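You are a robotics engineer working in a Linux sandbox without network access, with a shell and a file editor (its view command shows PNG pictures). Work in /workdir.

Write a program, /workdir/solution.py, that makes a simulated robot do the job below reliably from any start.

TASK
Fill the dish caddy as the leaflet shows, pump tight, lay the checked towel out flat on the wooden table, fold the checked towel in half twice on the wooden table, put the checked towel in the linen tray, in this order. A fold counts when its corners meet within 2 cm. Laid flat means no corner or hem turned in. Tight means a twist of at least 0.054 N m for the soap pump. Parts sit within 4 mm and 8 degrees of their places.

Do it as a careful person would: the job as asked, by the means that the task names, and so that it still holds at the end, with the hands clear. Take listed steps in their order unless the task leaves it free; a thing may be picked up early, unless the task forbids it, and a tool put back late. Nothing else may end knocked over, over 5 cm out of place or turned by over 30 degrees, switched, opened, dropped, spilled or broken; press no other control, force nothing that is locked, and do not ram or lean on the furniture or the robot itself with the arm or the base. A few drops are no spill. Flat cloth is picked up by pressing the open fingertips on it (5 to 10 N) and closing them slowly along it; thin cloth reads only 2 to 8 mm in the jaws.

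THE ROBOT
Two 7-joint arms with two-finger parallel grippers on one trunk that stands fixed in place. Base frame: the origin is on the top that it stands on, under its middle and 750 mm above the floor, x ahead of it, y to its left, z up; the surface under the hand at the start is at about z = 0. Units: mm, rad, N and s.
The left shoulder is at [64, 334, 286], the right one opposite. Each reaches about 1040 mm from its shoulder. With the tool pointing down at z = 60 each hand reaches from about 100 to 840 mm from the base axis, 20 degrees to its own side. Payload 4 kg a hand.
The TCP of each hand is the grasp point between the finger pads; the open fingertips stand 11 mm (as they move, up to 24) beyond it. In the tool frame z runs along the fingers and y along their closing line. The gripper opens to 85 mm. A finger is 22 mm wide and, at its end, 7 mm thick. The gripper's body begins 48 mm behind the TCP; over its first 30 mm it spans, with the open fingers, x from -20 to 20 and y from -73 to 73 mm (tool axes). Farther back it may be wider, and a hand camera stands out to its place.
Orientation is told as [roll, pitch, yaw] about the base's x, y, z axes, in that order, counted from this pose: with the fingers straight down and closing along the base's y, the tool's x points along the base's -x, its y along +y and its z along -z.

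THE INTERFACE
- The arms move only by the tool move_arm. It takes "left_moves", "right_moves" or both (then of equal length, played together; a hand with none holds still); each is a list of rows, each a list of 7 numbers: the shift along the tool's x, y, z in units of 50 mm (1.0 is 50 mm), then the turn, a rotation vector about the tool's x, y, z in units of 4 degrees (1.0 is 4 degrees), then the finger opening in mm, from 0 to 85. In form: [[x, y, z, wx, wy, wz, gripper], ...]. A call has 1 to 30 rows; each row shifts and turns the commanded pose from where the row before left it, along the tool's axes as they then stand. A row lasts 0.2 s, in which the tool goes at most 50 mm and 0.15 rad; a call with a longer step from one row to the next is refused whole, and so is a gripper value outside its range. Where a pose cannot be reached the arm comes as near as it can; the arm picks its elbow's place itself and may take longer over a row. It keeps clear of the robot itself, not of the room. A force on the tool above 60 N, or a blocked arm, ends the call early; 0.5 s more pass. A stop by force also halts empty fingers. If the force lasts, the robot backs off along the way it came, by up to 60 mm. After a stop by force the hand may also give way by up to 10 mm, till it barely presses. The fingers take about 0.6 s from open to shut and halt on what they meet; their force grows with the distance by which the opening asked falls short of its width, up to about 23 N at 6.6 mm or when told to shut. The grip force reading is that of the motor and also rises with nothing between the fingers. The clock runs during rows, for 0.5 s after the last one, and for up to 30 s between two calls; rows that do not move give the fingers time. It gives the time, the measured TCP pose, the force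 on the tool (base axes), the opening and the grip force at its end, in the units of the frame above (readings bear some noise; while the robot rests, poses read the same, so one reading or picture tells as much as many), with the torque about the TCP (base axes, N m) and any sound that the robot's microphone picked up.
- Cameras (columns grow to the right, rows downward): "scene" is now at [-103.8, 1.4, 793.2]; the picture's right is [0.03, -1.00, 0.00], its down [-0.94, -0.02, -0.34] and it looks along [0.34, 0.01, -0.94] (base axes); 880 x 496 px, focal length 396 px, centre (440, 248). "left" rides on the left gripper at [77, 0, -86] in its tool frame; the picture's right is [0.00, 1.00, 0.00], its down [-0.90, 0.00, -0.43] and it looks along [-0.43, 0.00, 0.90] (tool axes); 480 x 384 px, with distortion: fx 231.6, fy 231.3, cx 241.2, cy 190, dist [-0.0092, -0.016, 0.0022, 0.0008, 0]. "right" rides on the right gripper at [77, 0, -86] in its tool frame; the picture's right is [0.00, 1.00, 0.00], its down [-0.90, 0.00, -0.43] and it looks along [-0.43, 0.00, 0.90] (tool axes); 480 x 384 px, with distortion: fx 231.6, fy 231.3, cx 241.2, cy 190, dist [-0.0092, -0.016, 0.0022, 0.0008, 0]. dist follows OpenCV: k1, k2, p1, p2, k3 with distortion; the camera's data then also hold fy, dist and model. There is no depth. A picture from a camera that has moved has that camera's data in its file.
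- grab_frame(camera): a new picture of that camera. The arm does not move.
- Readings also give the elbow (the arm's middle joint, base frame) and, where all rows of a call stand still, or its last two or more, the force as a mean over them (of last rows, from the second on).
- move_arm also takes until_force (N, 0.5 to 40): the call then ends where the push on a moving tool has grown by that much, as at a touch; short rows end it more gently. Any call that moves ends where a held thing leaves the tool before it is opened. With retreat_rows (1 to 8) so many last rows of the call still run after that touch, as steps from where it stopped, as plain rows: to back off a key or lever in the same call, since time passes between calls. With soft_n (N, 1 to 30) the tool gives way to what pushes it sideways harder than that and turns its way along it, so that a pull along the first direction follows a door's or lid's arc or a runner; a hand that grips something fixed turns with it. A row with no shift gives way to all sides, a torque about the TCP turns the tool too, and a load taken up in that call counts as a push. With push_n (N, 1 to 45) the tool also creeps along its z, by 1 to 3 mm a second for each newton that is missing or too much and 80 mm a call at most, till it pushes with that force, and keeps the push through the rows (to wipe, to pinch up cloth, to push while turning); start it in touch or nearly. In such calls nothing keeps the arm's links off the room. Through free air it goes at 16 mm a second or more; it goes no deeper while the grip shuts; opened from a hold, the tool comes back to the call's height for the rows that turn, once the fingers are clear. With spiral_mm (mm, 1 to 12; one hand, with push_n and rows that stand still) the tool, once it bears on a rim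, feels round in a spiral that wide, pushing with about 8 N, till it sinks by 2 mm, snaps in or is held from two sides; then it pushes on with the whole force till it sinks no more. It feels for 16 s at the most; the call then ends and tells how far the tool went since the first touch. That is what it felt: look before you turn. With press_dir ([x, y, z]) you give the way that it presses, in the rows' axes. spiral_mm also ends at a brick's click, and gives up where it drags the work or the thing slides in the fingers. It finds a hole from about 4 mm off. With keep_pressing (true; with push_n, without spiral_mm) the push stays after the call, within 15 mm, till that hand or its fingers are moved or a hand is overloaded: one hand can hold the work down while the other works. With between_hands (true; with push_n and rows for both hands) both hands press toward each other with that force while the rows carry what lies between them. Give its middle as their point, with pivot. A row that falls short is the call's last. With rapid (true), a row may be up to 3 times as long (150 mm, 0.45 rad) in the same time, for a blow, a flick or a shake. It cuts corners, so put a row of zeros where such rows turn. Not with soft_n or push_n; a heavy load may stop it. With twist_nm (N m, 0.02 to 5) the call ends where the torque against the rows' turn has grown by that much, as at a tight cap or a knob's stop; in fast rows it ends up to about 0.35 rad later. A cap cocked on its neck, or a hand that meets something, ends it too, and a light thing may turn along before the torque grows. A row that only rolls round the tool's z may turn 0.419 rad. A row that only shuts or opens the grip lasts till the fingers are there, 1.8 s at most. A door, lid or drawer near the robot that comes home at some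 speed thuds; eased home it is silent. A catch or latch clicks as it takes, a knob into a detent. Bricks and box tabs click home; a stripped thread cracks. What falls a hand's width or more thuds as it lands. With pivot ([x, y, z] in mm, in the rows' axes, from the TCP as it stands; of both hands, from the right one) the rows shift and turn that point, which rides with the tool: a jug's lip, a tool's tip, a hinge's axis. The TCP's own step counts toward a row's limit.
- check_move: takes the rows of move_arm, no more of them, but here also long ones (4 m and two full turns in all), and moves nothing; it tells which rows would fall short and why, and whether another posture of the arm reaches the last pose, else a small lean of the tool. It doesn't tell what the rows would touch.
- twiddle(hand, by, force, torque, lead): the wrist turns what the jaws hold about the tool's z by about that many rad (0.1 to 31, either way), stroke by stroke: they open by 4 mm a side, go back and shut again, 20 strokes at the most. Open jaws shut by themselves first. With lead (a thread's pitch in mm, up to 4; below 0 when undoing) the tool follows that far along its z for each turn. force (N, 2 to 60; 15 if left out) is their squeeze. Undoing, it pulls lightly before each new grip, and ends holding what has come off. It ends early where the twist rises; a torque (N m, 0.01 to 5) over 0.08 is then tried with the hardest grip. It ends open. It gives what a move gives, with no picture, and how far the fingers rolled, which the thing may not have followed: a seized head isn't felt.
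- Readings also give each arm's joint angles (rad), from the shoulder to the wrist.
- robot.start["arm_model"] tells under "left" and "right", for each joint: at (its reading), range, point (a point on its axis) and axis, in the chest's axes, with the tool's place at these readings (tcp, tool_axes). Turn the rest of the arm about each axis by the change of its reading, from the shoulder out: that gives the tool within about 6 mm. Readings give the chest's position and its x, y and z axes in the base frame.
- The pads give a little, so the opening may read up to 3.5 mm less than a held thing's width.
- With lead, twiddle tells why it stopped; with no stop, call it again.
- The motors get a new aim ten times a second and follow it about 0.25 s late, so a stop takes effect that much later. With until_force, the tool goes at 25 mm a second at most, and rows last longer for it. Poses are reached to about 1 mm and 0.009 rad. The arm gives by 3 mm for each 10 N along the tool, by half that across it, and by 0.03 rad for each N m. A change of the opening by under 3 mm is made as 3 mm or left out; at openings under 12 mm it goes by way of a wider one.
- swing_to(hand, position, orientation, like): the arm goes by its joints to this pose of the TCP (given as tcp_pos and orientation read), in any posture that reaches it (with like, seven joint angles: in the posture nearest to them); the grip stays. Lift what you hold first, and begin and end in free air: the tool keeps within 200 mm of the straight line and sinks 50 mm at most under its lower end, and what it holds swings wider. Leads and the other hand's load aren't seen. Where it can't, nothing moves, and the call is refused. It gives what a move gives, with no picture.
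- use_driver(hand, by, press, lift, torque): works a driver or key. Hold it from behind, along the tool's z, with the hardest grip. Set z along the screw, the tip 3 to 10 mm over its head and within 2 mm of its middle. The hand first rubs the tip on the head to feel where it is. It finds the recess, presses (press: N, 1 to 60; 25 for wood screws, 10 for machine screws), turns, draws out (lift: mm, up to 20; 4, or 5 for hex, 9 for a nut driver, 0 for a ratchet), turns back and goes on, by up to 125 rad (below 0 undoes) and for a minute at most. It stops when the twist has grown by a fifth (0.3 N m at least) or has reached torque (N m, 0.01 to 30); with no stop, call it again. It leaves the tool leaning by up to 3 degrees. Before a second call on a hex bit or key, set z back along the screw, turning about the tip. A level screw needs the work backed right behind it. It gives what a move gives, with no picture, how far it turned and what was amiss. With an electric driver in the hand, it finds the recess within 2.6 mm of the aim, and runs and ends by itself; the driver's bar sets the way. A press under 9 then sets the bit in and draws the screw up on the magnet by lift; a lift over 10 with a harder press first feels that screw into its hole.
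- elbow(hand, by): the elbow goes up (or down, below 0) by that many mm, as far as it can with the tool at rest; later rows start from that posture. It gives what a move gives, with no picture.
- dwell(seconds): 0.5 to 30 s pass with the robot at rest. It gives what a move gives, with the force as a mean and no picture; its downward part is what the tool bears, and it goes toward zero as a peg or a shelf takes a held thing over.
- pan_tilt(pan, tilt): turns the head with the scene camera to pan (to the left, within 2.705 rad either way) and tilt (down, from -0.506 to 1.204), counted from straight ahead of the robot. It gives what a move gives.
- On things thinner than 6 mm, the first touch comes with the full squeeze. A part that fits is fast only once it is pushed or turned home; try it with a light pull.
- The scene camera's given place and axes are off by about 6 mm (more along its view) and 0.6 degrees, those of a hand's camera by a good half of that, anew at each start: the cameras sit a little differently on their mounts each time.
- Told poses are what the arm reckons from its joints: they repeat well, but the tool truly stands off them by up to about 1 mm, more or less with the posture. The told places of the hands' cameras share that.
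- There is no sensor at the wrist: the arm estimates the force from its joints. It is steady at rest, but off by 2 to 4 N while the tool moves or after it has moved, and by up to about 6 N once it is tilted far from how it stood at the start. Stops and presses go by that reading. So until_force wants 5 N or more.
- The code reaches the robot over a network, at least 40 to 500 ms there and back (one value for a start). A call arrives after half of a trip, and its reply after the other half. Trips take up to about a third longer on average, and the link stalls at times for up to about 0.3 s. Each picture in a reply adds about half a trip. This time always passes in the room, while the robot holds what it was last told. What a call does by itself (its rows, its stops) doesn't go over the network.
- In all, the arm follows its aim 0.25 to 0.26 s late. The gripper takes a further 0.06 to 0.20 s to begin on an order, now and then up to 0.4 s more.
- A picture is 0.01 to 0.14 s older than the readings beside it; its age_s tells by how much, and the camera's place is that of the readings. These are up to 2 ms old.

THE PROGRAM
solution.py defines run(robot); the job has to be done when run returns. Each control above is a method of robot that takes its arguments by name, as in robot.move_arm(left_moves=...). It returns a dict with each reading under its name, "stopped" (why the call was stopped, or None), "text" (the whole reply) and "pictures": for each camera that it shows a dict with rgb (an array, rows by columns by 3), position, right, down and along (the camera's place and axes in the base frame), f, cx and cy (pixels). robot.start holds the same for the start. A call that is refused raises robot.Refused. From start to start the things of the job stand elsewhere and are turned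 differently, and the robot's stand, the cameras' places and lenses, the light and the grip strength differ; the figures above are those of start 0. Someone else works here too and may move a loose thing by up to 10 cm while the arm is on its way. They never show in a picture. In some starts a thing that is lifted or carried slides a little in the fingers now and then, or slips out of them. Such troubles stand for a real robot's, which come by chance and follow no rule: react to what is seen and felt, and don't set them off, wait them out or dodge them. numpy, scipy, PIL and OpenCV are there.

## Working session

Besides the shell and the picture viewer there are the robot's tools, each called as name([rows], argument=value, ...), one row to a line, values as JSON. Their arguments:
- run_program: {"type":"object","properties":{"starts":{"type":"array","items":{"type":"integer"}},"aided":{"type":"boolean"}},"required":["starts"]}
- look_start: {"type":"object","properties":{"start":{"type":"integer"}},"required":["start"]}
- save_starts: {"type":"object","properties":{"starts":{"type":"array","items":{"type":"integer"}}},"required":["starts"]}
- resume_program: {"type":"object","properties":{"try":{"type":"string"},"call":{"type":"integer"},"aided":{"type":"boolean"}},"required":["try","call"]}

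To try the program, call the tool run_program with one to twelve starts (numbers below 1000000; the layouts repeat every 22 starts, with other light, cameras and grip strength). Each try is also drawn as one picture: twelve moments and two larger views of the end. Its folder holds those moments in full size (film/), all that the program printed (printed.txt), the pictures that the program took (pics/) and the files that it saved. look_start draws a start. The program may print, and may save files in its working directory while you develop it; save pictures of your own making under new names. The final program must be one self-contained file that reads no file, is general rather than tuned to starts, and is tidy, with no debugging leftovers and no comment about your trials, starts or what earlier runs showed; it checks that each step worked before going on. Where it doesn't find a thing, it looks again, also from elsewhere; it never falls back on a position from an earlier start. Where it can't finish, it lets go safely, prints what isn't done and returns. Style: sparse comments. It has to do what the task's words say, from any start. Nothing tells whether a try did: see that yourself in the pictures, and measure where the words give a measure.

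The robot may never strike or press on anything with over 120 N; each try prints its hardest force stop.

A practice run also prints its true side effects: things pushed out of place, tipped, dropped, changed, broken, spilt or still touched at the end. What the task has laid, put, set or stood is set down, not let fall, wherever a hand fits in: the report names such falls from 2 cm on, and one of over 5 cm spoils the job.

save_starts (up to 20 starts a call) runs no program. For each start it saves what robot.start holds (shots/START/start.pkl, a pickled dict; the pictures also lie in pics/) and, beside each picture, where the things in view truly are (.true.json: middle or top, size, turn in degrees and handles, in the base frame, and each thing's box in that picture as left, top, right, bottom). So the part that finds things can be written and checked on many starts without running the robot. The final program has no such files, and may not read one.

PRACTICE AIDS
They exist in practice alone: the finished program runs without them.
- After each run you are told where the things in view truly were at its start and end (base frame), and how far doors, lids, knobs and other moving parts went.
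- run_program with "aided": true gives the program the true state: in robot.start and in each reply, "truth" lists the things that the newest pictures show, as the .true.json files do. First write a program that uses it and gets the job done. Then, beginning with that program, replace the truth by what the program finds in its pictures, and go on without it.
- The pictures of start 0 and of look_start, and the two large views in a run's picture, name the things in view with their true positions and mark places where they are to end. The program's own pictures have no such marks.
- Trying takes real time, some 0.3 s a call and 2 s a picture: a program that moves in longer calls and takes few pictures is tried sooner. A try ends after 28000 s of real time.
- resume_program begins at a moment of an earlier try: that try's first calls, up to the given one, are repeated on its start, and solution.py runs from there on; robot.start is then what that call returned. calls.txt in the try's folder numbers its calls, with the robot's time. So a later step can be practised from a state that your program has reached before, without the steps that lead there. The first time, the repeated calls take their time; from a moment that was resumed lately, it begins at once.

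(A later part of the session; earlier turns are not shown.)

```bash
cd /workdir/dev; sed -n 1,350p towel.py
```

```text
# ---------------------------------------------------------------- the tray

TRAY = Shape([(np.vstack([lathe((18, 0), (18, 28), middle=c, sides=24) for c in frame((274, 194), (0, 0, 0))]), "plain")],
             spacing=8, cores=[np.array([vec(146, 106, 0) * flat(a) / np.abs(flat(a)).max() + 24 * UP
                                         for a in turns(360, 10)])])
RIM = vec(0, -113, 32)
LEVEL = (15, 15, 0.01, 0.01, 0.01, 80)


def reaching(arm, p, yaw, free=0.0):
    """Tool axes for a point: fingers down, leaning no more than it takes, toward yaw + free if that will do."""
    out = heading(p - arm.point[0])
    leans = sorted(np.arange(-0.7, 1.3, 0.05), key=abs)
    for way, lean in [(yaw + free, a) for a in leans if abs(a) < 0.42] + [(out, a) for a in leans]:
        q, margin = arm.solve(p, down(way, lean) @ rz(way - out - math.pi))
        if margin > 0.06 and q[3] > 0.55:
            return down(way, lean) @ rz(way - yaw)
    raise Failed("a place is out of reach")


class Tray:
    """Finds the linen tray and slides it by its rim with the left hand."""

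    def __init__(self, rig):
        self.rig, self.home, self.seen = rig, None, None

    def find(self):
        """Returns the scene picture that shows the tray."""
        rig = self.rig
        for y in (None, -60, 300):
            if y:
                rig.fly({"left": (vec(520, y, 330), reaching(rig.arm["left"], vec(520, y, 330), -2.5))}, 250)
            view = rig.look("scene")
            guesses = Evidence([view], (60, -350), (620, 560), TRAY.tones, 5, 32).guesses(
                TRAY, [(np.eye(3), turns(180, 4) - math.pi / 2, [0])], 3)
            self.seen = max((refine(guess, [view], spread=LEVEL) for guess in guesses), key=lambda t: t.score)
            if self.seen.score > SURE:
                return view
        raise Failed("the linen tray was not found")

    def true_scene_camera(self):
        """Measures the tray with the right hand's camera, and corrects the scene camera's mount by it."""
        rig, view, views = self.rig, self.find(), []
        for yaw, slant in ((1.5, 0.3), (2.1, 0.4)):
            rig.fly({"right": eye(self.seen.p, yaw, 370, slant)}, 200)
            views.append(rig.look("right"))
        true = settle(self.seen.nudged, LEVEL, views, reaches=(16, 12, 8, 6, 4, 3, 2, 1.5))

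        def place(x):
            rig.offset["scene"] = x
            view.mount(x)
            return true

        if true.score < SURE or settle(place, (6, 6, 8, 10, 10, 10), [view], reaches=(12, 9, 6, 4, 3, 2, 1.5)).score < SURE:
            rig.offset["scene"] = np.zeros(6)
            raise Failed("the linen tray is not where it was")

    def stands_at(self, goal):
        return norm(self.seen.p - goal.p) < 14 and norm(rotvec(self.seen.R.T @ goal.R)) < 0.1

    def from_rim(self, point):
        return abs(np.max(np.abs(self.seen.own(point)[:2]) - (153, 113)))

    def is_hindered(self, cloth, goal):
        """Whether the towel lies on the tray or in its way."""
        way = blend((self.seen.p, self.seen.R), (goal.p, goal.R), np.linspace(0, 1, 6))[0]
        return room(cloth.edge + 10 * UP, [Thing(TRAY, *pose) for pose in way]) < -5

    def slide(self, goal):
        rig, hand = self.rig, "left"
        start, end = ((t.world(RIM), down(heading(-t.R[:, 0]))) for t in (self.seen, goal))
        rig.grip[hand] = 28.0
        rig.fly({hand: (start[0] + 45 * UP, start[1])}, 130)
        try:
            if rig.move({hand: start}, step=12, until_force=10):
                raise Failed("the fingers met something on the way to the tray's rim")
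            rig.trace({hand: [start] * 5}, [20, 12, 0, 0, 0])
            if not 2 < rig.width(hand) < 7:
                raise Failed("the tray's rim is not between the fingers")
            self.home = self.home or self.seen
            rig.move({hand: (end[0] + 2 * UP, end[1])}, step=20, ease=True)
        finally:
            let_go(rig, [hand], 24)


# ---------------------------------------------------------------- holding cloth

SIDE = {"left": 1, "right": -1}
ABREAST = math.pi / 2
TIPS = 24.0
INSET, SWEEP = 24.0, 30.0
ROUNDS = 110
FLANK, OVERHANG = 7.0, {1: 18.0, 2: 28.0}
PATH = (-150, 150), (-60, 128), (-12, 80), (20, 40), (34, 24)
SHEAR = 5.0
STAGES = "laying the towel flat", "its first fold", "its second fold", "putting it in the tray"
FIRST_FOLD = [(-45, -155, 270, 90), (70, -180, 270, 90), (70, -180, 175, 90), (-80, -180, 180, 90), (-160, -150, 195, 60),
              (-200, -75, 200, 30), (-200, 5, 200, 0), (-200, 55, 175, 0), (-200, 160, 32, 0), (-200, 185, 11, 0)]
EXCESS = (16, 16), (20, 10), (15, 19)
Spot = collections.namedtuple("Spot", "point yaw inward", defaults=[np.zeros(3)])


def fingertips(arm, tip, yaw, free=0.0):
    """The pose that puts the shut fingertips at a point."""
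    R = reaching(arm, tip + TIPS * UP, yaw, free)
    return tip - TIPS * R[:, 2], R


def wrist_room(arm, stops):
    """How far the wrist stays from the end of its turn through these (point, yaw)."""
    angles = np.array([yaw - heading(p - arm.point[0]) for p, yaw in stops])
    angles += angles[0] % (2 * math.pi) - angles[0]
    return min(angles.min(), 2 * math.pi - angles.max(), 0.45)


class Hold:
    """One hand or both that take the towel by their spots and carry it as one."""

    def __init__(self, rig, spots, ahead=()):
        self.rig, self.spots, self.free = rig, spots, 0.0
        self.bearing = heading(spots["left"].point - spots["right"].point) if len(spots) == 2 else 0.0
        self.measure([spot.point for spot in spots.values()])

        def merit(twist):
            facing = sum(math.cos(twist[hand]) * SIDE[hand] > 0.5 for hand in spots)
            room = [wrist_room(rig.arm[hand], [(self.place(hand, centre, bearing), twist[hand] + bearing)
                                               for centre, bearing in [(self.centre, self.bearing), *ahead]])
                    for hand in spots]
            return sum(room) - 0.1 * facing - 10 * (facing == 2 and self.half < 135)

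        self.twist = max(({hand: spots[hand].yaw - self.bearing + flip for hand, flip in zip(spots, flips)}
                          for flips in itertools.product((0, math.pi), repeat=len(spots))), key=merit)

    def measure(self, points=None):
        points = points or [self.rig.pos(hand) + TIPS * self.rig.axes(hand)[:, 2] for hand in self.spots]
        self.centre, self.half = np.mean(points, axis=0), norm((points[0] - points[-1])[:2]) / 2

    def place(self, hand, centre, bearing):
        return centre + SIDE[hand] * self.half * flat(bearing)

    def poses(self, centre, bearing):
        return {hand: fingertips(self.rig.arm[hand], self.place(hand, centre, bearing), self.twist[hand] + bearing,
                                 self.free) for hand in self.spots}

    def over_spots(self, z):
        return {hand: fingertips(self.rig.arm[hand], at_height(spot.point, z), self.twist[hand] + self.bearing)
                for hand, spot in self.spots.items()}

    def stroke(self, widths, shifts, push):
        """Shuts or opens the fingers on the table; at a hem the hand goes along, so that the inner finger rests."""
        rig = self.rig
        rig.trace({hand: [(rig.pos(hand) + spot.inward * shift, rig.axes(hand)) for shift in shifts]
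                   for hand, spot in self.spots.items()}, widths, push_n=push)

    def press(self, opening, push, z=6):
        self.rig.move(self.over_spots(z), step=25)
        self.stroke([opening] * 6, [0] * 6, push)

    def pinch(self, opening, push):
        """Presses the open fingertips on the cloth and closes them along it."""
        rig = self.rig
        self.press(opening, push)
        widths = [*np.linspace(opening, 0, round(opening / 7.5) + 1)[1:], 0, 0, 0, 0]
        try:
            self.stroke(widths, [0.45 * (opening - width) for width in [opening, opening, *widths[:-2]]], push)
        except Slipped:
            self.stroke([8, 4, 0, 0, 0, 0], [0] * 6, push)
        self.measure()
        self.try_lift(at_height(self.centre, 28), 16)

    def try_lift(self, point, widest):
        """Lifts a little, and puts the cloth back unless all the fingers hold it."""
        rig, start = self.rig, self.centre
        with contextlib.suppress(Slipped):
            self.carry([point], step=11)
        if not all(1 < rig.width(hand) < widest for hand in self.spots):
            note('  MISS', [rig.width(h) for h in self.spots])
            with contextlib.suppress(Slipped):
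                self.carry([start + 6 * UP], step=12)
            let_go(rig, self.spots)
            raise Failed("the fingers missed the cloth")

    def slide(self, centre, bearing, push):
        """Presses on the cloth and takes it along over the table."""
        rig, turn = self.rig, bearing - self.bearing
        n = math.ceil((norm((centre - self.centre)[:2]) + abs(turn) * self.half) / 5)
        rig.trace({hand: [(rig.pos(hand) + at_height(self.place(hand, self.centre + t * (centre - self.centre),
                                                                self.bearing + t * turn) - spot.point, 0),
                           rz(t * turn) @ rig.axes(hand)) for t in np.arange(1, n + 1) / n]
                   for hand, spot in self.spots.items()}, push_n=push)

    def scoop(self, flank):
        """Takes all layers of an edge that stands out over the table: the outer fingers lift it from below."""
        rig, flanks = self.rig, dict.fromkeys(self.spots, flank)

        def pose(hand, out, z, tilt, width=OPEN):
            R = rot([0, tilt, 0]) @ down(self.twist[hand] + self.bearing)
            pad = vec(flanks[hand] + out, self.spots[hand].point[1], z)
            return pad - width / 2 * vec(math.cos(tilt), 0, -math.sin(tilt)) - tip_length(width) * R[:, 2], R

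        def go(*place, step):
            rig.move({hand: pose(hand, *place) for hand in self.spots}, step=step)

        go(40, 45, 0.3, step=30)
        go(28, -28, 0.4, step=20)
        go(10, -30, 0.6, step=8)
        for hand in self.spots:
            if not rig.move({hand: pose(hand, -12, -30, 0.6)}, step=2, until_force=5):
                raise Failed("the table's edge was not felt")
            flanks[hand] += (rig.pos(hand) - pose(hand, 0, -30, 0.6)[0])[0]
        note('flanks', flanks)
        go(3, -30, 0.6, step=5)
        go(3, 4, 0.45, step=5)
        widths = [*np.linspace(OPEN, 0, 12)[1:], 0, 0, 0]
        rig.trace({hand: [pose(hand, 3, 4, 0.45, w) for w in [OPEN, *widths[:-1]]] for hand in self.spots}, widths)
        for tilt in (0.15, 0.6, 0.0):
            # The loop of a crease can prop the jaws open; gripped at another slant, it lies down.
            propped = [hand for hand in self.spots if rig.width(hand) > 8]
            if propped:
                note('propped', [rig.width(h) for h in HANDS])
                rig.trace({hand: [pose(hand, 3, 6, slant, 0) for slant in [0.45, *np.linspace(0.45, tilt, 4), *[tilt] * 4,
                                                                           *np.linspace(tilt, 0.45, 4)]]
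                           for hand in propped}, [18] * 6 + [0] * 7)
        note('scooped', [rig.width(h) for h in HANDS])
        if not all(1 < rig.width(hand) < 9 for hand in self.spots):
            with contextlib.suppress(Slipped):
                rig.trace({hand: [pose(hand, 3, 4, 0.45, w) for w in (0, 10, 30, 50, 70, OPEN)] for hand in self.spots},
                          [15, 35, 55, 70, OPEN, OPEN])
            rig.grip.update(dict.fromkeys(self.spots, OPEN))
            go(40, 4, 0.45, step=10)
            raise Failed("the fingers did not close on the cloth")
        self.measure()
        self.half -= 1.5
        self.free = math.pi / 2
        self.try_lift(self.centre + (-20, 0, 40), 9)

    def carry(self, points, bearing=None, step=35):
        """Takes the middle between the fingertips through these points. A turn is made on the way to the first."""
        rig, bearing = self.rig, self.bearing if bearing is None else bearing
        paths = {hand: [rig.pose(hand)] for hand in self.spots}
        for centre in points:
            goals, turn = self.poses(centre, bearing), bearing - self.bearing
            angle = max(blend(paths[hand][-1], goal, [])[1] for hand, goal in goals.items())
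            n = math.ceil(max((norm(centre - self.centre) + abs(turn) * self.half) / step, angle / 0.09, 1))
            for hand, goal in goals.items():
                fractions = np.arange(1, n + 1) / n
                for t, (p, R) in zip(fractions, blend(paths[hand][-1], goal, fractions)[0]):
                    bulge = flat(self.bearing + t * turn) - (1 - t) * flat(self.bearing) - t * flat(bearing)
                    paths[hand].append((p + SIDE[hand] * self.half * bulge, R))
            self.centre, self.bearing = centre, bearing
        stopped = rig.trace({hand: path[1:] for hand, path in paths.items()})
        if stopped or any(norm(rig.pos(hand) - path[-1][0]) > 15 for hand, path in paths.items()):
            raise Failed(stopped or "a hand fell short of its goal")

    def stretch(self):
        """Moves the hands apart till the cloth between them is taut."""
        self.half = DIAGONAL / 2 - 20
        self.rig.move(self.poses(self.centre, self.bearing), step=4, until_force=6)
        self.measure()
        self.half -= 5

    def wipe_off(self, way):
        """Lets go while moving on, so that the edge which stands in the fingers falls forward."""
        rig = self.rig
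        with contextlib.suppress(Slipped):
            rig.trace({hand: [(rig.pos(hand) + shift * way, rig.axes(hand)) for shift in (0, 0, 5, 10, 15, 20, 30, 40, 50)]
                       for hand in self.spots}, [13, 20, 30, 40, 40, 40, 40, 40, 40])
        let_go(rig, self.spots)

    def smooth_out(self):
        """Lets go while pressing, so that the outer fingers stroke the pinched corners flat."""
        self.stroke([0] * 4, [0] * 4, 8)
        with contextlib.suppress(Slipped):
            self.stroke([*np.linspace(13, 56, 7), 56, 56], -np.linspace(0, SWEEP, 9), 8)
        let_go(self.rig, self.spots, 56)


def let_go(rig, hands, opening=40):
    with contextlib.suppress(Slipped):
        if any(rig.grip[hand] < opening for hand in hands):
            rig.trace({hand: [rig.pose(hand)] * 4 for hand in hands}, [15, opening, opening, opening])
    rig.grip.update({hand: opening for hand in hands})
    lift_off(rig, hands)


def lift_off(rig, hands):
    with contextlib.suppress(Slipped):
        rig.shift([hand for hand in hands if rig.pos(hand)[2] < 200], 70 * UP, step=25)


# ---------------------------------------------------------------- the towel's steps

class Towel:
    """Lays the towel out, folds it twice and puts it in the tray."""

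    def __init__(self, rig, middle):
        self.rig, self.middle, self.tray = rig, middle, Tray(rig)
        self.aside = Thing(TRAY, (385, middle + 415, 0))
        self.brink = self.last = self.folds = self.led = self.spans = None
        self.touches = self.hangs = self.misses = self.ironed = 0
        self.landed = False
        self.random = np.random.default_rng(0)

    def park(self, hands=HANDS):
        goals = {hand: (vec(460, self.middle + SIDE[hand] * 470, 290), down(-SIDE[hand] * 1.57)) for hand in hands}
        with contextlib.suppress(Short):
            self.rig.fly(goals, 150)
        for hand, (p, R) in goals.items():
            if self.rig.is_twisted(hand) or norm(self.rig.pos(hand) - p) > 50:
                self.rig.swing(hand, p, R)

    def see(self, view=None):
        return Cloth(view or self.rig.look("scene"), (100, self.middle - 390), (self.brink + 60, self.middle + 400))

    def find_brink(self):
        """Where the table ends, far from the robot."""
        self.park()
        plan = Plan(self.rig.look("scene"), (450, self.middle - 250), (700, self.middle + 250), 2, 0)
        fall = np.diff(cv2.GaussianBlur(plan.rgb, (0, 0), 1).mean(2), axis=0)
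        self.brink = float(plan.points[np.argmin(np.median(fall, axis=1)), 0, 0]) - 6

    def can_pinch(self, hand, point):
        return (190 < norm(at_height(point - self.rig.arm[hand].point[0], 0)) < 710 and norm(point[:2]) > 130 and
                point[0] < self.brink - 6 and point[1] > self.middle - 375 and self.tray.from_rim(point) > 36)

    def hover(self, cloth, spots, ahead, opening):
        """Brings the hands over their spots, and makes sure that the towel still lies as it was seen."""
        rig, hold = self.rig, Hold(self.rig, spots, ahead)
        rig.grip.update({hand: opening for hand in spots})
        rig.fly(hold.over_spots(80), 140)
        if cloth.has_moved(rig.look("scene")):
            raise Failed("the towel has been moved")
        return hold

    def take(self, cloth, spots, ahead=(), opening=38):
        hold = self.hover(cloth, spots, ahead, opening)
        self.misses, self.ironed = self.misses + 1, 0
        hold.pinch(opening, min(6 + 2 * self.misses, 12))
        self.misses = 0
        return hold

    def by_hands(self, pair):
        spots = dict(zip(HANDS, sorted(pair, key=lambda spot: -spot.point[1])))
        return spots if all(self.can_pinch(hand, spot.point) for hand, spot in spots.items()) else None

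    def trail(self, hand):
        """Lifts the towel clear by one hand and lays it across the table, or in a heap if the tray is there."""
        rig, side, arm = self.rig, SIDE[hand], self.rig.arm[hand]
```

```bash
cd /workdir/dev; sed -n 351,700p towel.py
```

```text
        self.folds, self.led, self.hangs = None, None, 0
        rig.fly({hand: fingertips(arm, vec(400, rig.pos(hand)[1], 330), -side * 2.2)}, 280)
        start, end = {"left": (200, -240), "right": (-250, 195)}[hand] if self.tray.stands_at(self.aside) else (-200, -220)
        rig.move({hand: fingertips(arm, vec(460, self.middle + start, 545), -side * 2.2)}, ease=True)
        rig.move({hand: fingertips(arm, vec(310, self.middle + end, 21), -side * 2.2)}, step=40)
        self.last = rig.pos(hand)
        let_go(rig, [hand])

    def draw_out(self, cloth):
        """A first or fresh start: hangs the towel from a corner or a tip."""
        ways = [flat(a) for a in self.random.uniform(0, 2 * math.pi, 10)]
        away = cloth.centre if self.last is None else self.last
        tips = sorted(cloth.corners * (self.misses < 2) + [*map(cloth.extremity, ways)],
                      key=lambda c: -norm(c.point - away) - (200 if self.last is None else 40) * bool(c.hems))
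        for tip in tips + [Corner(cloth.centre, way) for way in ways]:
            yaw = cloth.grain(tip.point + 28 * tip.inward, heading(tip.inward))
            point = cloth.footing(tip.point + 28 * tip.inward, yaw, 4 + 4 * self.misses)
            for hand in HANDS[::1 if point[1] > 0 else -1]:
                if self.can_pinch(hand, point):
                    self.take(cloth, {hand: Spot(point, yaw)}, opening=42)
                    return self.trail(hand)
        raise Failed("the towel is out of reach")

    def by_ends(self, cloth, a, b, flip=False):
        """How to go on with a hem or a diagonal, and the spots to hold it by."""
        whole, pair = a.hems and b.hems and norm(a.point - b.point) > LENGTH - 65 and not flip, []
        for end, other in ((a, b), (b, a)):
            way = unit(other.point - end.point)
            if end.hems:
                along, across = sorted(end.hems, key=lambda hem: -hem @ way)
                point = end.point + 4 * min(self.misses, 2) * (along + across / 2)
                pair.append(Spot(point + INSET * along + 13 * across, heading(along) + math.pi / 2, along) if whole else
                            Spot(point + 20 * along + 30 * across, heading(along)))
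            else:
                way = unit(end.inward + way)
                yaw = cloth.grain(end.point + 28 * way, heading(way))
                pair.append(Spot(cloth.footing(end.point + 28 * way, yaw, 5 + 5 * self.misses), yaw))
        deeper = [spot._replace(point=spot.point + 35 * flat(spot.yaw)) for spot in pair]
        if whole:
            return self.lay_out, self.by_hands(pair)
        return self.spread, next(filter(None, map(self.by_hands, itertools.product(*zip(pair, deeper)))), None)

    def lanes(self, y):
        return [(vec(x, y, 0), ABREAST) for x in (self.brink, 250)]

    def draw_in(self, hold, x):
        """Hangs the cloth beyond the table's edge and draws it back over the edge, so that it trails flat."""
        y, out = hold.centre[1], self.brink + 50
        hold.carry([vec(out, y, hold.centre[2]), vec(out, y, 66), vec(out - 110, y, 31), vec(x, y, 21)], step=25)

    def spread(self, cloth, spots):
        """Opens the towel further, from any two places."""
        hold = self.take(cloth, spots, self.lanes(self.middle - 20))
        self.landed = False
        hold.half -= 5
        hold.carry([at_height(hold.centre, 180)], step=45)
        hold.carry([vec(450, self.middle - 20, 310)], ABREAST)
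        hold.stretch()
        self.draw_in(hold, self.brink - 240)
        while hold.centre[0] > 215:
            over = self.see().edge[:, 0].max() - (self.brink - 22)
            if over < 4:
                break
            hold.carry([hold.centre - (min(over + 5, 40), 0, 0)], step=20)
        hold.carry([at_height(hold.centre, 9)])
        self.led = [self.rig.pos(hand) for hand in HANDS]
        let_go(self.rig, HANDS)

    def lay_out(self, cloth, spots):
        """Hangs the towel from both corners of a long hem and lays it down, that hem leading as it did."""
        hold = self.take(cloth, spots, self.lanes(self.middle), opening=36)
        way = np.sign((hold.centre - cloth.centre) @ flat(hold.bearing - ABREAST))
        drop, half = BREADTH - 15, LENGTH / 2 - INSET - 16
        end = self.brink - 22 - BREADTH / 2 + way * (BREADTH / 2 - 13)
        hold.carry([at_height(hold.centre, 150)], step=45)
        hold.half = max(half, hold.half)
        hold.carry([vec(380, self.middle, drop + 30)], ABREAST)
        if way > 0:
            path = (-drop - 35, drop + 30), (-drop - 35, drop), (-drop, drop - 12), (-30, 28), (0, 7)
        else:
            path = (drop + 80, drop + 30), (drop + 80, 120), (170, 105), (30, 28), (0, 7)
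        hold.carry([vec(end + x, self.middle, z) for x, z in path], step=22)
        self.led, self.landed = None, way > 0
        hold.smooth_out()

    def smooth(self, cloth, hem, opposite):
        """Presses on both corners of a hem and draws them to where the opposite hem wants them."""
        hem = sorted(hem, key=lambda p: -p[1])
        along = unit(opposite[0] - opposite[1]) * np.sign((opposite[0] - opposite[1])[1])
        out = np.cross(along, UP) * np.sign(np.cross(along, UP) @ (hem[0] - opposite[0]))
        middle = np.mean(opposite, 0) + (BREADTH + 3) * out
        pulls = {hand: sum(way * max(way @ (middle - p) + more, 0)
                           for way, more in ((out, 0), (SIDE[hand] * along, LENGTH / 2 + 4)))
                 for hand, p in zip(HANDS, hem)}
        spots = {hand: Spot(p - 9 * SIDE[hand] * along - 11 * out, heading(along), pulls[hand])
                 for hand, p in zip(HANDS, hem)}
        note('pulls', *pulls.values())
        hold = self.hover(cloth, spots, (), 14)
        hold.press(14, 7)
        hold.stroke([14] * 10, np.linspace(0.1, 1, 10), 7)
        lift_off(self.rig, HANDS)

    def skim(self, cloth, corner):
        """One hand holds the cloth down while the other skims outward over a corner, which turns back a flap."""
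        rig, way = self.rig, unit(np.sign(corner - cloth.centre) * (1, 1, 0))
        hand, other = HANDS[::1 if way[1] > 0 else -1]
        yaw = heading(way) + math.pi / 2
        hold = self.hover(cloth, {hand: Spot(corner - 75 * way, yaw), other: Spot(corner - 290 * way, yaw)}, (), 14)
        rig.move(hold.over_spots(9), step=25)
        rig.trace({other: [rig.pose(other)] * 6}, push_n=8, keep_pressing=True)
        for reach in (-75, -30, 15):
            p, R = fingertips(rig.arm[hand], at_height(corner + reach * way, 3.5), hold.twist[hand] + hold.bearing)
            rig.move({hand: (p + UP * (11 * abs(R[2, 0]) + 14 * abs(R[2, 1])), R)}, step=10)
        lift_off(rig, HANDS)

    def iron(self, cloth, spots):
        """Strokes outward over corners and presses their tips, which lays curled ones down; then draws them on."""
        rig, hold = self.rig, self.hover(cloth, spots, (), 0)

        def pose(hand, back, height):
            tip = at_height(spots[hand].point - back * flat(spots[hand].yaw), 2 ** (self.folds + 1) + height)
            p, R = fingertips(rig.arm[hand], tip, hold.twist[hand] + hold.bearing)
            return p + 11 * R[:, 0] * np.clip(10 * R[2, 0], -1, 1), R

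        for back, height, step in ((45, 12, 25), (28, 5, 8), (5, 2, 6)):
            rig.move({hand: pose(hand, back, height) for hand in spots}, step=step)
        hold.stroke([0] * 6, [0] * 6, 7)
        if any(spot.inward.any() for spot in spots.values()):
            hold.stroke([0] * 6, [0.25, 0.5, 0.75, 1, 1, 1], 7)
        lift_off(rig, spots)

    def shear(self, ring):
        """By how much the far hem should move to the left: a slight shear lets the upper half of the first fold fall short."""
        near, far = sorted((ring[:2], ring[2:]), key=lambda hem: hem[:, 0].sum())
        along = unit(ring[0] - ring[1] + ring[3] - ring[2])
        return SHEAR - (far - near).mean(0) @ along * np.sign(along[1])

    def iron_corners(self, cloth, ring):
        """Irons the towel's own corners; on the flat towel, a pull along a diagonal also squares the weave."""
        def spot(i, pull=0.0):
            way = unit(unit(ring[i] - ring[i - 1]) + unit(ring[i] - ring[(i + 1) % 4]))
            return Spot(ring[i], heading(way), pull * unit(ring[i] - ring[i - 2]))

        self.ironed += 1
        if self.folds == 0:
            pairs = [sorted(pair, key=lambda i: -ring[i, 1]) for pair in ((0, 2), (1, 3))]
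            pulls = [max(self.shear(ring) * np.sign(ring[a, 0] - ring[b, 0]), 0) for a, b in pairs]
            for pull, pair in sorted(zip(pulls, pairs))[self.ironed > 1:]:
                note('pull %.1f' % pull)
                self.iron(cloth, {hand: spot(i, (0.42 * pull + 1) * (pull > 2)) for hand, i in zip(HANDS, pair)})
        else:
            loose = sorted(np.argsort(ring[:, 1])[:2], key=lambda i: ring[i, 0])
            self.iron(cloth, {hand: spot(i) for hand, i in zip(HANDS[::-1], loose[:3 - self.folds])})

    def repeats(self, *ends):
        """Whether these are just the places that the towel was last spread by."""
        return bool(self.led) and all(not end.hems and min(norm((end.point - p)[:2]) for p in self.led) < 85 for end in ends)

    def open_up(self, cloth):
        """One move toward a towel that lies flat."""
        ring, options = cloth.rectangle(SIZES[0], (45, 65), (18, 18), 25), []
        if ring is not None:
            tips, blunt = cloth.reaches(ring)
            near, far = sorted(([0, 1], [2, 3]), key=lambda hem: ring[hem, 0].sum())
            unrolled = sides(ring).min() > BREADTH - 22
            worse, better = sorted((near, far), key=lambda hem: norm(tips[hem[0]] - tips[hem[1]]))
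            flaws = [i for i in (far + near if unrolled else far) if blunt[i]]
            note('tips', tips[:, :2].round().tolist(), blunt, sides(tips) - np.tile(SIZES[0], 2))
            roomy = ring[:, 0].min() > 135 and all(self.tray.from_rim(p) > 30 for p in ring)
            if self.touches < 3 and roomy and (flaws or unrolled):
                self.touches += 1
                if flaws and (self.touches != 2 or not unrolled):
                    return self.skim(cloth, ring[flaws[self.touches // 2 % len(flaws)]])
                return self.smooth(cloth, tips[worse], tips[better])
            if self.landed and (any(blunt[near]) or not unrolled):
                # That hem curls under as it lands: spreading by the other one turns the towel over.
                hems = [(unit(ring[i - 1] - ring[i]), unit(ring[(i + 1) % 4] - ring[i])) for i in far]
                options = [self.by_ends(cloth, *(Corner(tips[i], sum(h), h) for i, h in zip(far, hems)), flip=True)]
        self.touches, self.hangs = 0, self.hangs + 1
        hull = cloth.edge[spatial.ConvexHull(cloth.edge[:, :2]).vertices]
        widest = max(itertools.combinations(hull, 2), key=lambda pair: norm(pair[0] - pair[1]))
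        spans = [(corner, cloth.tip_at(cloth.farthest(corner.point))) for corner in cloth.corners]
        spans = sorted(spans, key=lambda pair: -norm(pair[0].point - pair[1].point)) + [[*map(cloth.tip_at, widest)]]
        pairs = cloth.long_hems() + [(a, b) for a, b in spans if norm(a.point - b.point) > (360 if a.hems else 400)]
        options += [self.by_ends(cloth, *pair) for pair in pairs if not self.repeats(*pair)]
        options = [option for option in options if option[1]]
        if not options or self.hangs > (6 if cloth.area < 0.7 * LENGTH * BREADTH else 11):
            return self.draw_out(cloth)
        go_on, spots = options[self.misses // 2 % len(options)]
        return go_on(cloth, spots)

    def fold_once(self, cloth, ring):
        """Lifts the cloth by the middle of its long hems, so that its halves hang together, and lays it down.

        The ends are drawn in over the table's edge first: a curled corner would else land turned under.
        """
        tips, along = cloth.reaches(ring)[0], unit(ring[0] - ring[1])
        near, far = sorted((ring[hem].mean(0) + along * (along @ (tips - ring)[hem].mean(0))
                            for hem in ([0, 1], [2, 3])), key=lambda p: p[0])
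        way, origin = unit(far - near), vec(self.brink, self.middle, 0)
        spots = {"left": Spot(far - 20 * way, heading(way)), "right": Spot(near + 20 * way, heading(way))}
        hold = self.take(cloth, spots, [(origin + place, math.radians(bearing)) for *place, bearing in FIRST_FOLD])
        self.folds, self.spans = 1, [BREADTH] * 2
        hold.half += 1
        hold.carry([at_height(hold.centre, 270)], step=25)
        for bearing, stops in itertools.groupby(FIRST_FOLD, key=lambda stop: stop[3]):
            hold.carry([origin + stop[:3] for stop in stops], math.radians(bearing), step=18)
        let_go(self.rig, HANDS)

    def near_and_far(self, ring):
        """The ends, left one first, of the near side and of the far one, which is placed by the near one once it droops."""
        pairs = (ring[1:3], ring[[3, 0]]) if self.folds == 1 else (ring[:2], ring[2:])
        near, far = (side[np.argsort(-side[:, 1])] for side in sorted(pairs, key=lambda side: side[:, 0].sum()))
        if far[:, 0].max() < self.brink + 5:
            self.spans = np.linalg.norm(far - near, axis=1)
        return near, [a + span * unit(b - a) for a, b, span in zip(near, far, self.spans)]

    def overhangs(self, ends):
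        return all(abs(p[0] - self.brink - FLANK - OVERHANG[self.folds]) < 5 for p in ends) and abs(ends[0][1] + ends[1][1]) < 30

    def push_out(self, cloth, ends):
        """Slides the folded cloth till one side stands out over the table's edge."""
        along = unit(ends[0] - ends[1])
        spots = {hand: Spot(p - 70 * np.cross(along, UP) - 38 * SIDE[hand] * along, heading(along) - ABREAST)
                 for hand, p in zip(HANDS, ends)}
        goal = vec(self.brink + FLANK + OVERHANG[self.folds] - 70, 0, 0)
        hold = self.hover(cloth, spots, [(goal, ABREAST)], 14)
        hold.press(14, 8, 4 + 5 * self.folds)
        hold.slide(goal, ABREAST, 8)
        lift_off(self.rig, HANDS)

    def take_side(self, cloth, ends, ahead=()):
        inset = 19 + 9 * (self.misses % 3)
        spots = {hand: Spot(vec(self.brink, p[1] - inset * SIDE[hand], 0), ABREAST) for hand, p in zip(HANDS, ends)}
        hold = self.hover(cloth, spots, ahead, OPEN)
        self.misses += 1
        hold.scoop(self.brink + FLANK)
        self.misses = 0
        return hold

    def fold_again(self, cloth, ring):
        """Turns the side that stands out over onto the opposite one."""
        goals, ends = self.near_and_far(ring)
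        hold = self.take_side(cloth, ends, [(np.mean(goals, 0), ABREAST)])
        self.folds, self.spans, self.ironed = 2, [BREADTH / 2] * 2, 0
        flap = np.mean(ends, 0)[0] - self.brink - FLANK + 27
        way, bearing = unit(np.mean(goals, 0) - np.mean(ends, 0)), heading(goals[0] - goals[1])
        end = at_height(np.mean(goals, 0), 0) - flap * way
        hold.carry([end - 150 * way + 135 * UP], bearing, step=15)
        hold.carry([end - back * way + z * UP for back, z in ((120, 125), (15, 32), (0, 18))], step=15)
        hold.wipe_off(way)

    def stow(self, cloth, ends, tray):
        """Takes the folded towel by its crease and draws it in over the tray's rim, which keeps its layers even."""
        bearing = heading(-tray.R[:, 0]) % (2 * math.pi)
        hold = self.take_side(cloth, ends, [(tray.p, bearing)])
        hold.carry([vec(self.brink - 80, 0, 196)], step=20)
        hold.carry([tray.world(vec(0, PATH[0][0], 196))], bearing, step=20)
        hold.carry([tray.world(vec(0, y, z)) for y, z in PATH], step=15)
        let_go(self.rig, HANDS, 26)

    def recover(self, why):
        """Gets both hands free; a towel that one hand still holds is laid down first."""
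        rig = self.rig
        print(f"towel: {why}")
        holding = [hand for hand in HANDS if rig.grip[hand] == 0 and rig.width(hand) > 1 and
                   (rig.pos(hand)[2] > 75 or rig.pos(hand)[0] > self.brink - 150)]
        free = [hand for hand in HANDS if hand not in holding[:1]]
        with contextlib.suppress(Failed):
            let_go(rig, free)
            self.park(free)
            for hand in holding[:1]:
                self.trail(hand)
        with contextlib.suppress(Failed):
            if any(rig.grip[hand] == 0 for hand in HANDS):
                let_go(rig, HANDS)

    def outline(self, cloth):
        """The ring of corners if the towel lies flat, or as the last fold should have left it."""
        if self.folds:
            droop = 18 * (cloth.edge[:, 0].max() > self.brink + 5)
            ring = cloth.rectangle(SIZES[self.folds], np.roll((16 + droop, 16), self.folds - 1), EXCESS[self.folds], 11)
            loose = [] if ring is None else sorted(ring, key=lambda p: p[1] if self.folds == 1 else p[0])[:2]
            note('loose flaws', [p for p in loose if not cloth.corner_near(p, 13)], cloth.reaches(ring)[1] if loose else '')
            if ring is not None and (not self.ironed or all(cloth.corner_near(p, 13) for p in loose)):
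                return ring
        ring, self.folds = cloth.rectangle(SIZES[0], (25, 18), EXCESS[0], 12), None
        if ring is not None:
            tips, blunt = cloth.reaches(ring)
            slack = np.tile(SIZES[0], 2) - sides(tips)
            note('slack', slack, blunt)
            if not blunt.any() and slack.max() < 11 + 2 * self.touches:
                self.folds = 0
        return ring

    def advance(self):
        """Looks how things lie and does the step that is next. Returns whether all is done."""
        tray = self.tray
        self.park()
        cloth = self.see(tray.find())
        if self.folds == 2 and cloth.lies_folded_in(tray.seen):
            if tray.stands_at(tray.home):
                return True
            return tray.slide(tray.home)
        ring = self.outline(cloth)
        ends = self.near_and_far(ring)[1] if self.folds else None
        ready = self.folds and self.overhangs(ends)
        place = Thing(TRAY, (370, ends[0][1] + 135, 0)) if ready and self.folds == 2 else self.aside
        if not tray.stands_at(place):
            return self.draw_out(cloth) if tray.is_hindered(cloth, place) else tray.slide(place)
        if self.folds is None:
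            return self.open_up(cloth)
        if not self.ironed or (self.folds == 0 and self.ironed < 3 and abs(self.shear(ring)) > 4):
            return self.iron_corners(cloth, ring)
        if self.folds == 0:
            return self.fold_once(cloth, ring)
        if not ready:
            return self.push_out(cloth, ends)
        return self.fold_again(cloth, ring) if self.folds == 1 else self.stow(cloth, ends, tray.seen)

    def undone(self):
        return list(STAGES[0 if self.folds is None else self.folds + 1:])

    def put_away(self):
        self.rig.call("pan_tilt", pan=0, tilt=1.1)
        for _ in range(ROUNDS):
            try:
                if self.brink is None:
                    self.park()
                    self.tray.true_scene_camera()
                    self.find_brink()
                if self.advance():
                    return
            except Failed as why:
                self.recover(why)
        raise Failed("the towel could not be put away")
```

```bash
cd /workdir/runs; cut -c1-230 102_start21/log.txt | sed -n 1,70p; echo ======; cut -c1-230 102_start31/log.txt | sed -n 18,80p
```

```text
station [ 258.5 -560.     0. ] t0 s0.54 [ 3.4 -1.1  2.6 -1.2  5.3 -2.3]
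found flask [ 363.5 -545.2   56.5] t0 s0.61
found sponge [ 381.9 -712.3   15. ] t93 s0.72
found pump [ 516.  -473.8   23.4] t90 s0.61
found drip cup [ 496.1 -633.5   23.1] t1 s0.65
found palm brush [ 515.8 -540.2   40.7] t0 s0.61
took #29 drip cup w 54.1 28.3 held [ 0.3  0.  22.5] [-155.8   90.2   -0.1]
align #33 [-0.1  0.1  0. ] [-0. -0.  0.] seat [ 258.7 -624.3   29. ] el 658.1 
align #35 [-0.1  0.1 -0.1] [-0. -0.  0.] seat [ 258.7 -624.3   29. ] el 652.7 
lower 0.7 [ 258.1 -623.6   52.1]
inspect #47 drip cup True [ 257.3 -624.9   29.7] t1 s0.55 [-0.8 -0.5  0.7] yaw 0 caddy [ 258.5 -559.9    0. ] -0.3
took #59 palm brush w 31.3 27.5 held [-0.1 -0.2 32.5] [-179.7    0.3   -0.4]
align #63 [0.4 0.2 0.3] [0. 0. 0.] seat [ 257.8 -624.5   51. ] el 675.0 
align #65 [0.  0.1 0. ] [0. 0. 0.] seat [ 257.8 -624.7   51. ] el 670.1 
lower 1.2 [ 258.2 -625.1   85. ]
inspect #75 palm brush True [ 259.1 -625.8   54.1] t0 s0.61 [ 1.  -1.3  3.1] yaw -0 caddy [ 258.3 -560.     0. ] -0.1
  SHORT #82 r goal[ 378.3 -662.4   51.8] at[ 381.7 -671.3   76.4] dR0.07 q[-0.2  0.7  0.4  2.2  1.9  0.4 -2.9] ["right joints allow a turn about the tool's z of: [0.0, -6.283]"]
>> sponge: the right hand fell short of its goal
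  #93 t155 move_arm {} r[ 382.1 -657.2   74.7] F[-0.2  1.   6.8] w82.5/0.0 stopped in row 1 (right hand): the force on the tool passed its limit at 64 N (the readings are from after the
>> sponge: stopped in row 1 (right hand): the force on the tool passed its limit at 64 N (the readings are from after the stop); the commanded pose is now the measured one
  SHORT #104 r goal[ 378.6 -662.5   52. ] at[ 384.3 -667.    75.6] dR0.10 q[-0.3  0.7  0.2  2.2  1.8  0.5 -2.8] ["right joints allow a turn about the tool's z of: [0.175, -6.283]"]
>> sponge: the right hand fell short of its goal
found flask [ 365.9 -547.5   56.3] t0 s0.61
found sponge [ 381.6 -712.4   14.7] t93 s0.72
found pump [ 516.  -473.8   23.3] t90 s0.61
  #123 t220 move_arm {} r[ 372.8 -667.5   74.5] F[-0.1 -0.7  1.1] w82.5/0.0 stopped in row 1 (right hand): the force on the tool passed its limit at 72 N (the readings are from after the
>> sponge: stopped in row 1 (right hand): the force on the tool passed its limit at 72 N (the readings are from after the stop); the commanded pose is now the measured one
  #128 t228 elbow {'hand': 'right', 'by': 131.7} r[ 371.1 -634.6  159.8] F[ 0.6  0.5 -0.8] w85.2/0.1  right hand out of reach, approached as far as the arm can: row 1
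  #130 t238 swing_to {'hand': 'right'} r[ 428.4 -425.   329.9] F[ 0.1 -0.2 -0.7] w85.2/0.2 
  #137 t248 move_arm {} r[ 373.7 -662.3   75.5] F[-0.4 -0.1  0.3] w82.5/0.2 stopped in row 1 (right hand): the force on the tool passed its limit at 81 N (the readings are from after the
>> sponge: stopped in row 1 (right hand): the force on the tool passed its limit at 81 N (the readings are from after the stop); the commanded pose is now the measured one
  #148 t266 move_arm {} r[ 372.6 -662.5   73.7] F[-0.7 -1.3  1.2] w82.5/0.1 stopped in row 1 (right hand): the force on the tool passed its limit at 71 N (the readings are from after the
>> sponge: stopped in row 1 (right hand): the force on the tool passed its limit at 71 N (the readings are from after the stop); the commanded pose is now the measured one
found flask [ 363.6 -548.2   56.5] t0 s0.59
found sponge [ 381.6 -712.5   14.7] t93 s0.71
found pump [ 516.1 -474.    23.1] t90 s0.59
  #166 t311 move_arm {} r[ 374.  -663.3   74.4] F[-0.4 -1.7  2.5] w82.5/0.1 stopped in row 1 (right hand): the force on the tool passed its limit at 65 N (the readings are from after the
>> sponge: stopped in row 1 (right hand): the force on the tool passed its limit at 65 N (the readings are from after the stop); the commanded pose is now the measured one
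  #171 t319 elbow {'hand': 'right', 'by': 132.25} r[ 371.5 -631.6  160. ] F[ 0.7  0.5 -0.7] w85.2/0.1  right hand out of reach, approached as far as the arm can: row 1
  #173 t330 swing_to {'hand': 'right'} r[ 428.  -425.5  329.8] F[-0.2  0.6  0.3] w85.2/0.1 
  #180 t340 move_arm {} r[ 373.6 -659.7   74. ] F[-0.8 -0.7  0.5] w82.5/0.1 stopped in row 1 (right hand): the force on the tool passed its limit at 77 N (the readings are from after the
>> sponge: stopped in row 1 (right hand): the force on the tool passed its limit at 77 N (the readings are from after the stop); the commanded pose is now the measured one
  #191 t358 move_arm {} r[ 374.1 -664.2   74.7] F[1.3 0.8 1.6] w82.5/0.1 stopped in row 1 (right hand): the force on the tool passed its limit at 70 N (the readings are from after the
>> sponge: stopped in row 1 (right hand): the force on the tool passed its limit at 70 N (the readings are from after the stop); the commanded pose is now the measured one
  #196 t366 elbow {'hand': 'right', 'by': 138.99} r[ 371.4 -632.   159.9] F[ 1.   0.6 -0.9] w85.2/0.1  right hand out of reach, approached as far as the arm can: row 1
  #198 t378 swing_to {'hand': 'right'} r[ 429.4 -424.8  329.9] F[ 0.1  0.2 -0.4] w85.2/0.0 
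  #205 t388 move_arm {} r[ 373.6 -664.8   74.2] F[ 1.2 -0.6  0.8] w82.5/0.1 stopped in row 1 (right hand): the force on the tool passed its limit at 72 N (the readings are from after the
>> sponge: stopped in row 1 (right hand): the force on the tool passed its limit at 72 N (the readings are from after the stop); the commanded pose is now the measured one
>> Stopped: the sponge could not be put in its place.
>> Not done: the sponge in its place, the flask in its place, the pump in its place, laying the towel flat, its first fold, its second fold, putting it in the tray
======
took #69 drip cup w 54.8 20.1 held [ 4.1  0.1 29.3] [-145.9  -83.9   25.7]
align #73 [-0.3 -0.  -0. ] [ 0.   0.1 -0. ] seat [ 259.4 -623.3   29. ] el 660.0 
align #75 [ 0.2 -0.   0.3] [-0.   0.1  0. ] seat [ 259.4 -623.3   29. ] el 650.9 
lower -0.6 [ 262.2 -618.5   57.5]
inspect #87 drip cup True [ 259.1 -622.3   30.1] t1 s0.58 [-0.1  0.8  1.1] yaw -0 caddy [ 259.4 -558.7    0. ] -0.1
took #99 palm brush w 31.7 20.3 held [ 0.5 -0.  33.2] [-155.7  -90.2    0. ]
align #103 [ 0.2 -0.1 -0. ] [ 0.   0.1 -0. ] seat [ 259.5 -623.4   51. ] el 677.0 
align #105 [ 0.1 -0.1 -0.1] [0.  0.1 0. ] seat [ 259.6 -623.5   51. ] el 674.1 
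lower -0.2 [ 259.8 -623.8   83.8]
inspect #115 palm brush True [ 259.5 -622.7   51.2] t0 s0.57 [0.3 0.4 0.2] yaw 0 caddy [ 259.4 -558.6    0. ] -0.2
  #119 t204 elbow {'hand': 'right', 'by': 109.2} r[ 364.7 -627.1  160. ] F[ 2.6 -4.  -1.2] w85.1/0.0  right hand out of reach, approached as far as the arm can: row 1
EMPTY 42.9 42.24 0.0
>> sponge: the sponge is not between the fingers
  #135 t236 swing_to {'hand': 'right'} r[ 394.9 -532.4  330. ] F[-1.3 -0.1  0.6] w85.1/0.0 
found flask [ 502.7 -528.5   56.3] t0 s0.59
found sponge [ 301.6 -737.    14.3] t92 s0.74
found pump [ 440.  -534.7   22.9] t91 s0.67
  MET [ 296.8 -706.4   41.3] [ 0.6 -3.4  0.9] stopped in row 4 (ri
>> sponge: the fingers met something on the way to the sponge
found flask [ 502.8 -528.4   56.4] t0 s0.59
found sponge [ 302.  -736.4   15.2] t93 s0.74
found pump [ 440.  -534.7   23.1] t90 s0.67
  MET [ 296.  -707.3   41.3] [ 0.7 -1.   3.3] stopped in row 4 (ri
>> sponge: the fingers met something on the way to the sponge
  #172 t326 elbow {'hand': 'right', 'by': 87.85} r[ 430.4 -424.2  242.9] F[-2.1 -2.1  0.3] w85.1/0.0 
found flask [ 502.7 -528.5   56.6] t0 s0.58
found sponge [ 302.1 -736.4   15.4] t93 s0.73
found pump [ 440.1 -534.8   23. ] t90 s0.66
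  MET [ 295.2 -705.5   42.4] [-0.1 -1.5  1.8] stopped in row 3 (ri
>> sponge: the fingers met something on the way to the sponge
  #191 t372 elbow {'hand': 'right', 'by': 83.94} r[ 429.6 -424.3  244.5] F[-1.  -0.4 -0.2] w85.1/0.1 
found flask [ 502.5 -528.4   57.1] t0 s0.58
found sponge [ 301.9 -736.4   15.4] t93 s0.74
found pump [ 440.  -534.6   23.5] t91 s0.67
  MET [ 295.6 -704.7   42.3] [-0.3 -2.2  0.8] stopped in row 3 (ri
>> sponge: the fingers met something on the way to the sponge
  #210 t418 elbow {'hand': 'right', 'by': 85.62} r[ 429.8 -424.3  243.2] F[-0.4 -1.5  0.2] w85.1/0.0 
found flask [ 502.6 -528.5   56.3] t0 s0.58
found sponge [ 301.5 -736.8   14.7] t93 s0.74
found pump [ 439.9 -534.7   22.9] t90 s0.67
  MET [ 295.9 -705.5   41.5] [ 1.3 -1.4  1.1] stopped in row 3 (ri
>> sponge: the fingers met something on the way to the sponge
  #229 t464 elbow {'hand': 'right', 'by': 84.85} r[ 429.2 -424.2  244.8] F[ 0.7 -1.  -1.1] w85.1/0.0 
found flask [ 502.7 -528.4   56.3] t0 s0.58
found sponge [ 301.6 -737.1   14.4] t93 s0.74
found pump [ 439.9 -534.8   22. ] t90 s0.67
  MET [ 295.3 -705.9   42.2] [ 1.1 -1.5  2.7] stopped in row 3 (ri
>> sponge: the fingers met something on the way to the sponge
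  #248 t511 elbow {'hand': 'right', 'by': 89.5} r[ 429.9 -425.   242.8] F[-0.7 -2.6 -0.5] w85.1/0.0 
found flask [ 502.6 -528.4   56.6] t0 s0.60
found sponge [ 301.9 -736.5   15.2] t93 s0.74
found pump [ 440.  -534.7   23.3] t90 s0.67
  MET [ 296.4 -706.8   41.7] [ 0.2 -3.5  0.7] stopped in row 4 (ri
>> sponge: the fingers met something on the way to the sponge
  #267 t558 elbow {'hand': 'right', 'by': 88.75} r[ 431.1 -424.9  244.1] F[-0.3 -2.5 -1.5] w85.1/0.0 
found flask [ 502.4 -528.3   56.9] t0 s0.59
found sponge [ 301.6 -736.6   15.1] t93 s0.74
found pump [ 439.8 -534.6   23.5] t91 s0.67
  MET [ 295.3 -706.    41.9] [ 0.8 -4.3 -0.3] stopped in row 3 (ri
>> sponge: the fingers met something on the way to the sponge
found flask [ 502.6 -528.4   56.8] t0 s0.58
found sponge [ 302.1 -736.2   15.5] t93 s0.74
found pump [ 440.1 -534.8   23.2] t90 s0.67
```

```bash
cd /workdir/runs; cut -c1-200 102_start35/log.txt | sed -n 18,100p; ls 102_start21 | head -20
```

```text
inspect #93 palm brush True [ 259.2 -626.1   52.5] t0 s0.48 [-0.3 -1.   1.5] yaw -180 caddy [ 259.8 -560.7    0. ] -0.2
took #104 sponge w 44.9 6.0 held [ 6.2 -0.  25.8] [-110.3 -110.7   29.3]
  #107 STOP swing_to was refused: it found no way th [85.3, 44.5]
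>> sponge: swing_to was refused: it found no way there; nothing moved
found flask [ 469.4 -671.5   55. ] t0 s0.55
found sponge [ 504.  -457.3   22.5] t90 s0.61
found pump [ 334.3 -515.9   22.6] t92 s0.55
  #120 t228 elbow {'hand': 'right', 'by': 147.9} r[ 506.2 -370.3  160.5] F[ 0.5  0.1 -1.4] w85.3/0.0 
took #128 sponge w 44.9 5.8 held [ 7.1 -0.  25.7] [-110.4 -110.3   29.6]
lower 7.8 [ 457.2 -540.7   67.3]
  #140 t277 swing_to {'hand': 'right'} r[ 462.  -545.8  329.3] F[ 1.2  0.6 -1. ] w85.3/0.0 
took #149 sponge w 18.4 7.2 held [-0.5 -0.  24.8] [-180.    -0.5   -0.1]
align #152 [0.1 0.2 0. ] [-0.   0.   0.3] seat [ 259.5 -565.1   40. ] el 681.0 
align #154 [-0.2  0.1 -0.1] [-0.  -0.   0.1] seat [ 259.3 -564.9   40. ] el 676.0 
lower 14.4 [ 260.4 -565.5   79.2]
lower 12.0 [ 259.8 -564.4   76.8]
align #161 [0.1 0.  0. ] [-0.   8.6  0.1] seat [ 259.3 -564.9   40. ] el 675.8 
lower 13.0 [ 263.  -564.7   77.5]
lower 12.6 [ 263.3 -565.    77.1]
lower 4.6 [ 462.6 -546.    71. ]
found flask [ 469.1 -671.3   55.9] t0 s0.53
found sponge [ 452.7 -555.9   36.3] t0 s0.66
found pump [ 334.1 -515.9   22.6] t92 s0.55
took #191 sponge w 44.5 6.1 held [ 0.1 -0.1 18.5] [-126.7 -127.3   -0.1]
align #194 [-0.1  0.1 -0.1] [-0. -0.  0.] seat [ 259.3 -564.9   40. ] el 679.0 
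align #196 [ 0.1  0.  -0. ] [-0.   0.1  0. ] seat [ 259.3 -564.9   40. ] el 674.0 
lower 2.1 [ 260.1 -565.7   60.5]
inspect #208 sponge False [ 259.6 -566.2   44.5] t0 s0.58 [ 3.2 -1.4  4.5] yaw -1 caddy [ 256.4 -560.6    0. ] -0.1
found flask [ 469.1 -671.1   56. ] t0 s0.54
found sponge [ 259.3 -565.8   41.3] t0 s0.59
found pump [ 334.4 -515.9   23.2] t92 s0.56
inspect #220 sponge False [ 259.1 -566.6   44.1] t0 s0.60 [ 2.9 -1.7  4.1] yaw -1 caddy [ 256.3 -560.6    0. ] -0.2
found flask [ 469.1 -671.3   55.6] t0 s0.54
found sponge [ 256.1 -566.5   38.9] t3 s0.61
found pump [ 334.1 -515.9   22.7] t92 s0.54
inspect #232 sponge True [ 257.4 -566.4   41.9] t3 s0.54 [ 1.1 -1.6  1.9] yaw -0 caddy [ 256.3 -560.4    0. ] -0.2
took #243 flask w 45.9 25.7 held [ 0.1 -0.1 18.5] [-179.8   -0.1    0.3]
align #247 [-0.1 -0.  -0.1] [-0.   0.1 -0. ] seat [ 256.5 -492.5   62.5] el 692.1 
align #249 [-0.2 -0.  -0.1] [ 0.1  0.  -0.1] seat [ 256.5 -492.5   62.5] el 688.0 
lower 21.5 [ 257.  -492.3  102.4]
align #253 [-0.3  0.1 -0.2] [0.  0.1 0.1] seat [ 256.5 -492.5   62.5] el 687.9 
lower 5.4 [ 256.  -492.6   86.1]
lower -0.5 [ 257.  -492.1   80.2]
inspect #264 flask True [ 257.4 -491.6   63.1] t0 s0.44 [1.  1.  0.6] yaw 90 caddy [ 256.3 -560.4    0. ] -0.2
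took #276 pump w 29.2 26.2 held [-0.2 -0.  16.8] [-83.9  58.2 -83.7]
lower -0.3 [ 459.9 -631.6   39.1]
took #295 pump w 29.2 26.3 held [-0.3  0.1 19. ] [ -77.  -110.5   36.3]
align #298 [-0.2 -0.2 -0.2] [ 0.1  0.  -0.5] seat [ 390.  -486.2   78.8] el 573.9 
align #300 [-0.5 -0.2 -0.4] [ 0.1  0.  -0.2] seat [ 389.9 -486.1   78.8] el 568.1 
lower 61.1 [ 391.3 -501.2  151. ]
lower 1.4 [ 390.8 -500.1   91.1]
inspect #312 pump True [ 388.8 -486.5   80.7] t0 s0.50 [-1.  -0.5  1.8] yaw 168 caddy [ 256.3 -560.4    0. ] -0.2
took #320 pump w 29.6 26.0 held [-0.2 -0.1 19.7] [-179.1  -15.5   -0.3]
  #322 STOP stopped in row 7 (right hand): the held  [85.3, 18.7]
>> pump: stopped in row 7 (right hand): the held thing left the tool; the commanded pose is now the measured one
inspect #328 pump False [ 388.1 -487.8   80.5] t0 s0.22 [-1.8 -1.8  1.7] yaw 178 caddy [ 256.3 -560.4    0. ] -0.2
found pump [ 324.8 -351.6   23.6] t80 s0.24
  #341 t656 elbow {'hand': 'right', 'by': 110.75} r[ 284.8 -533.2  266.5] F[0.5 0.7 0.4] w85.3/0.2 
found pump [ 313.7 -483.4   35.3] t71 s0.62
calls.txt
film
film.png
log.txt
pics
printed.txt
solution.py
```

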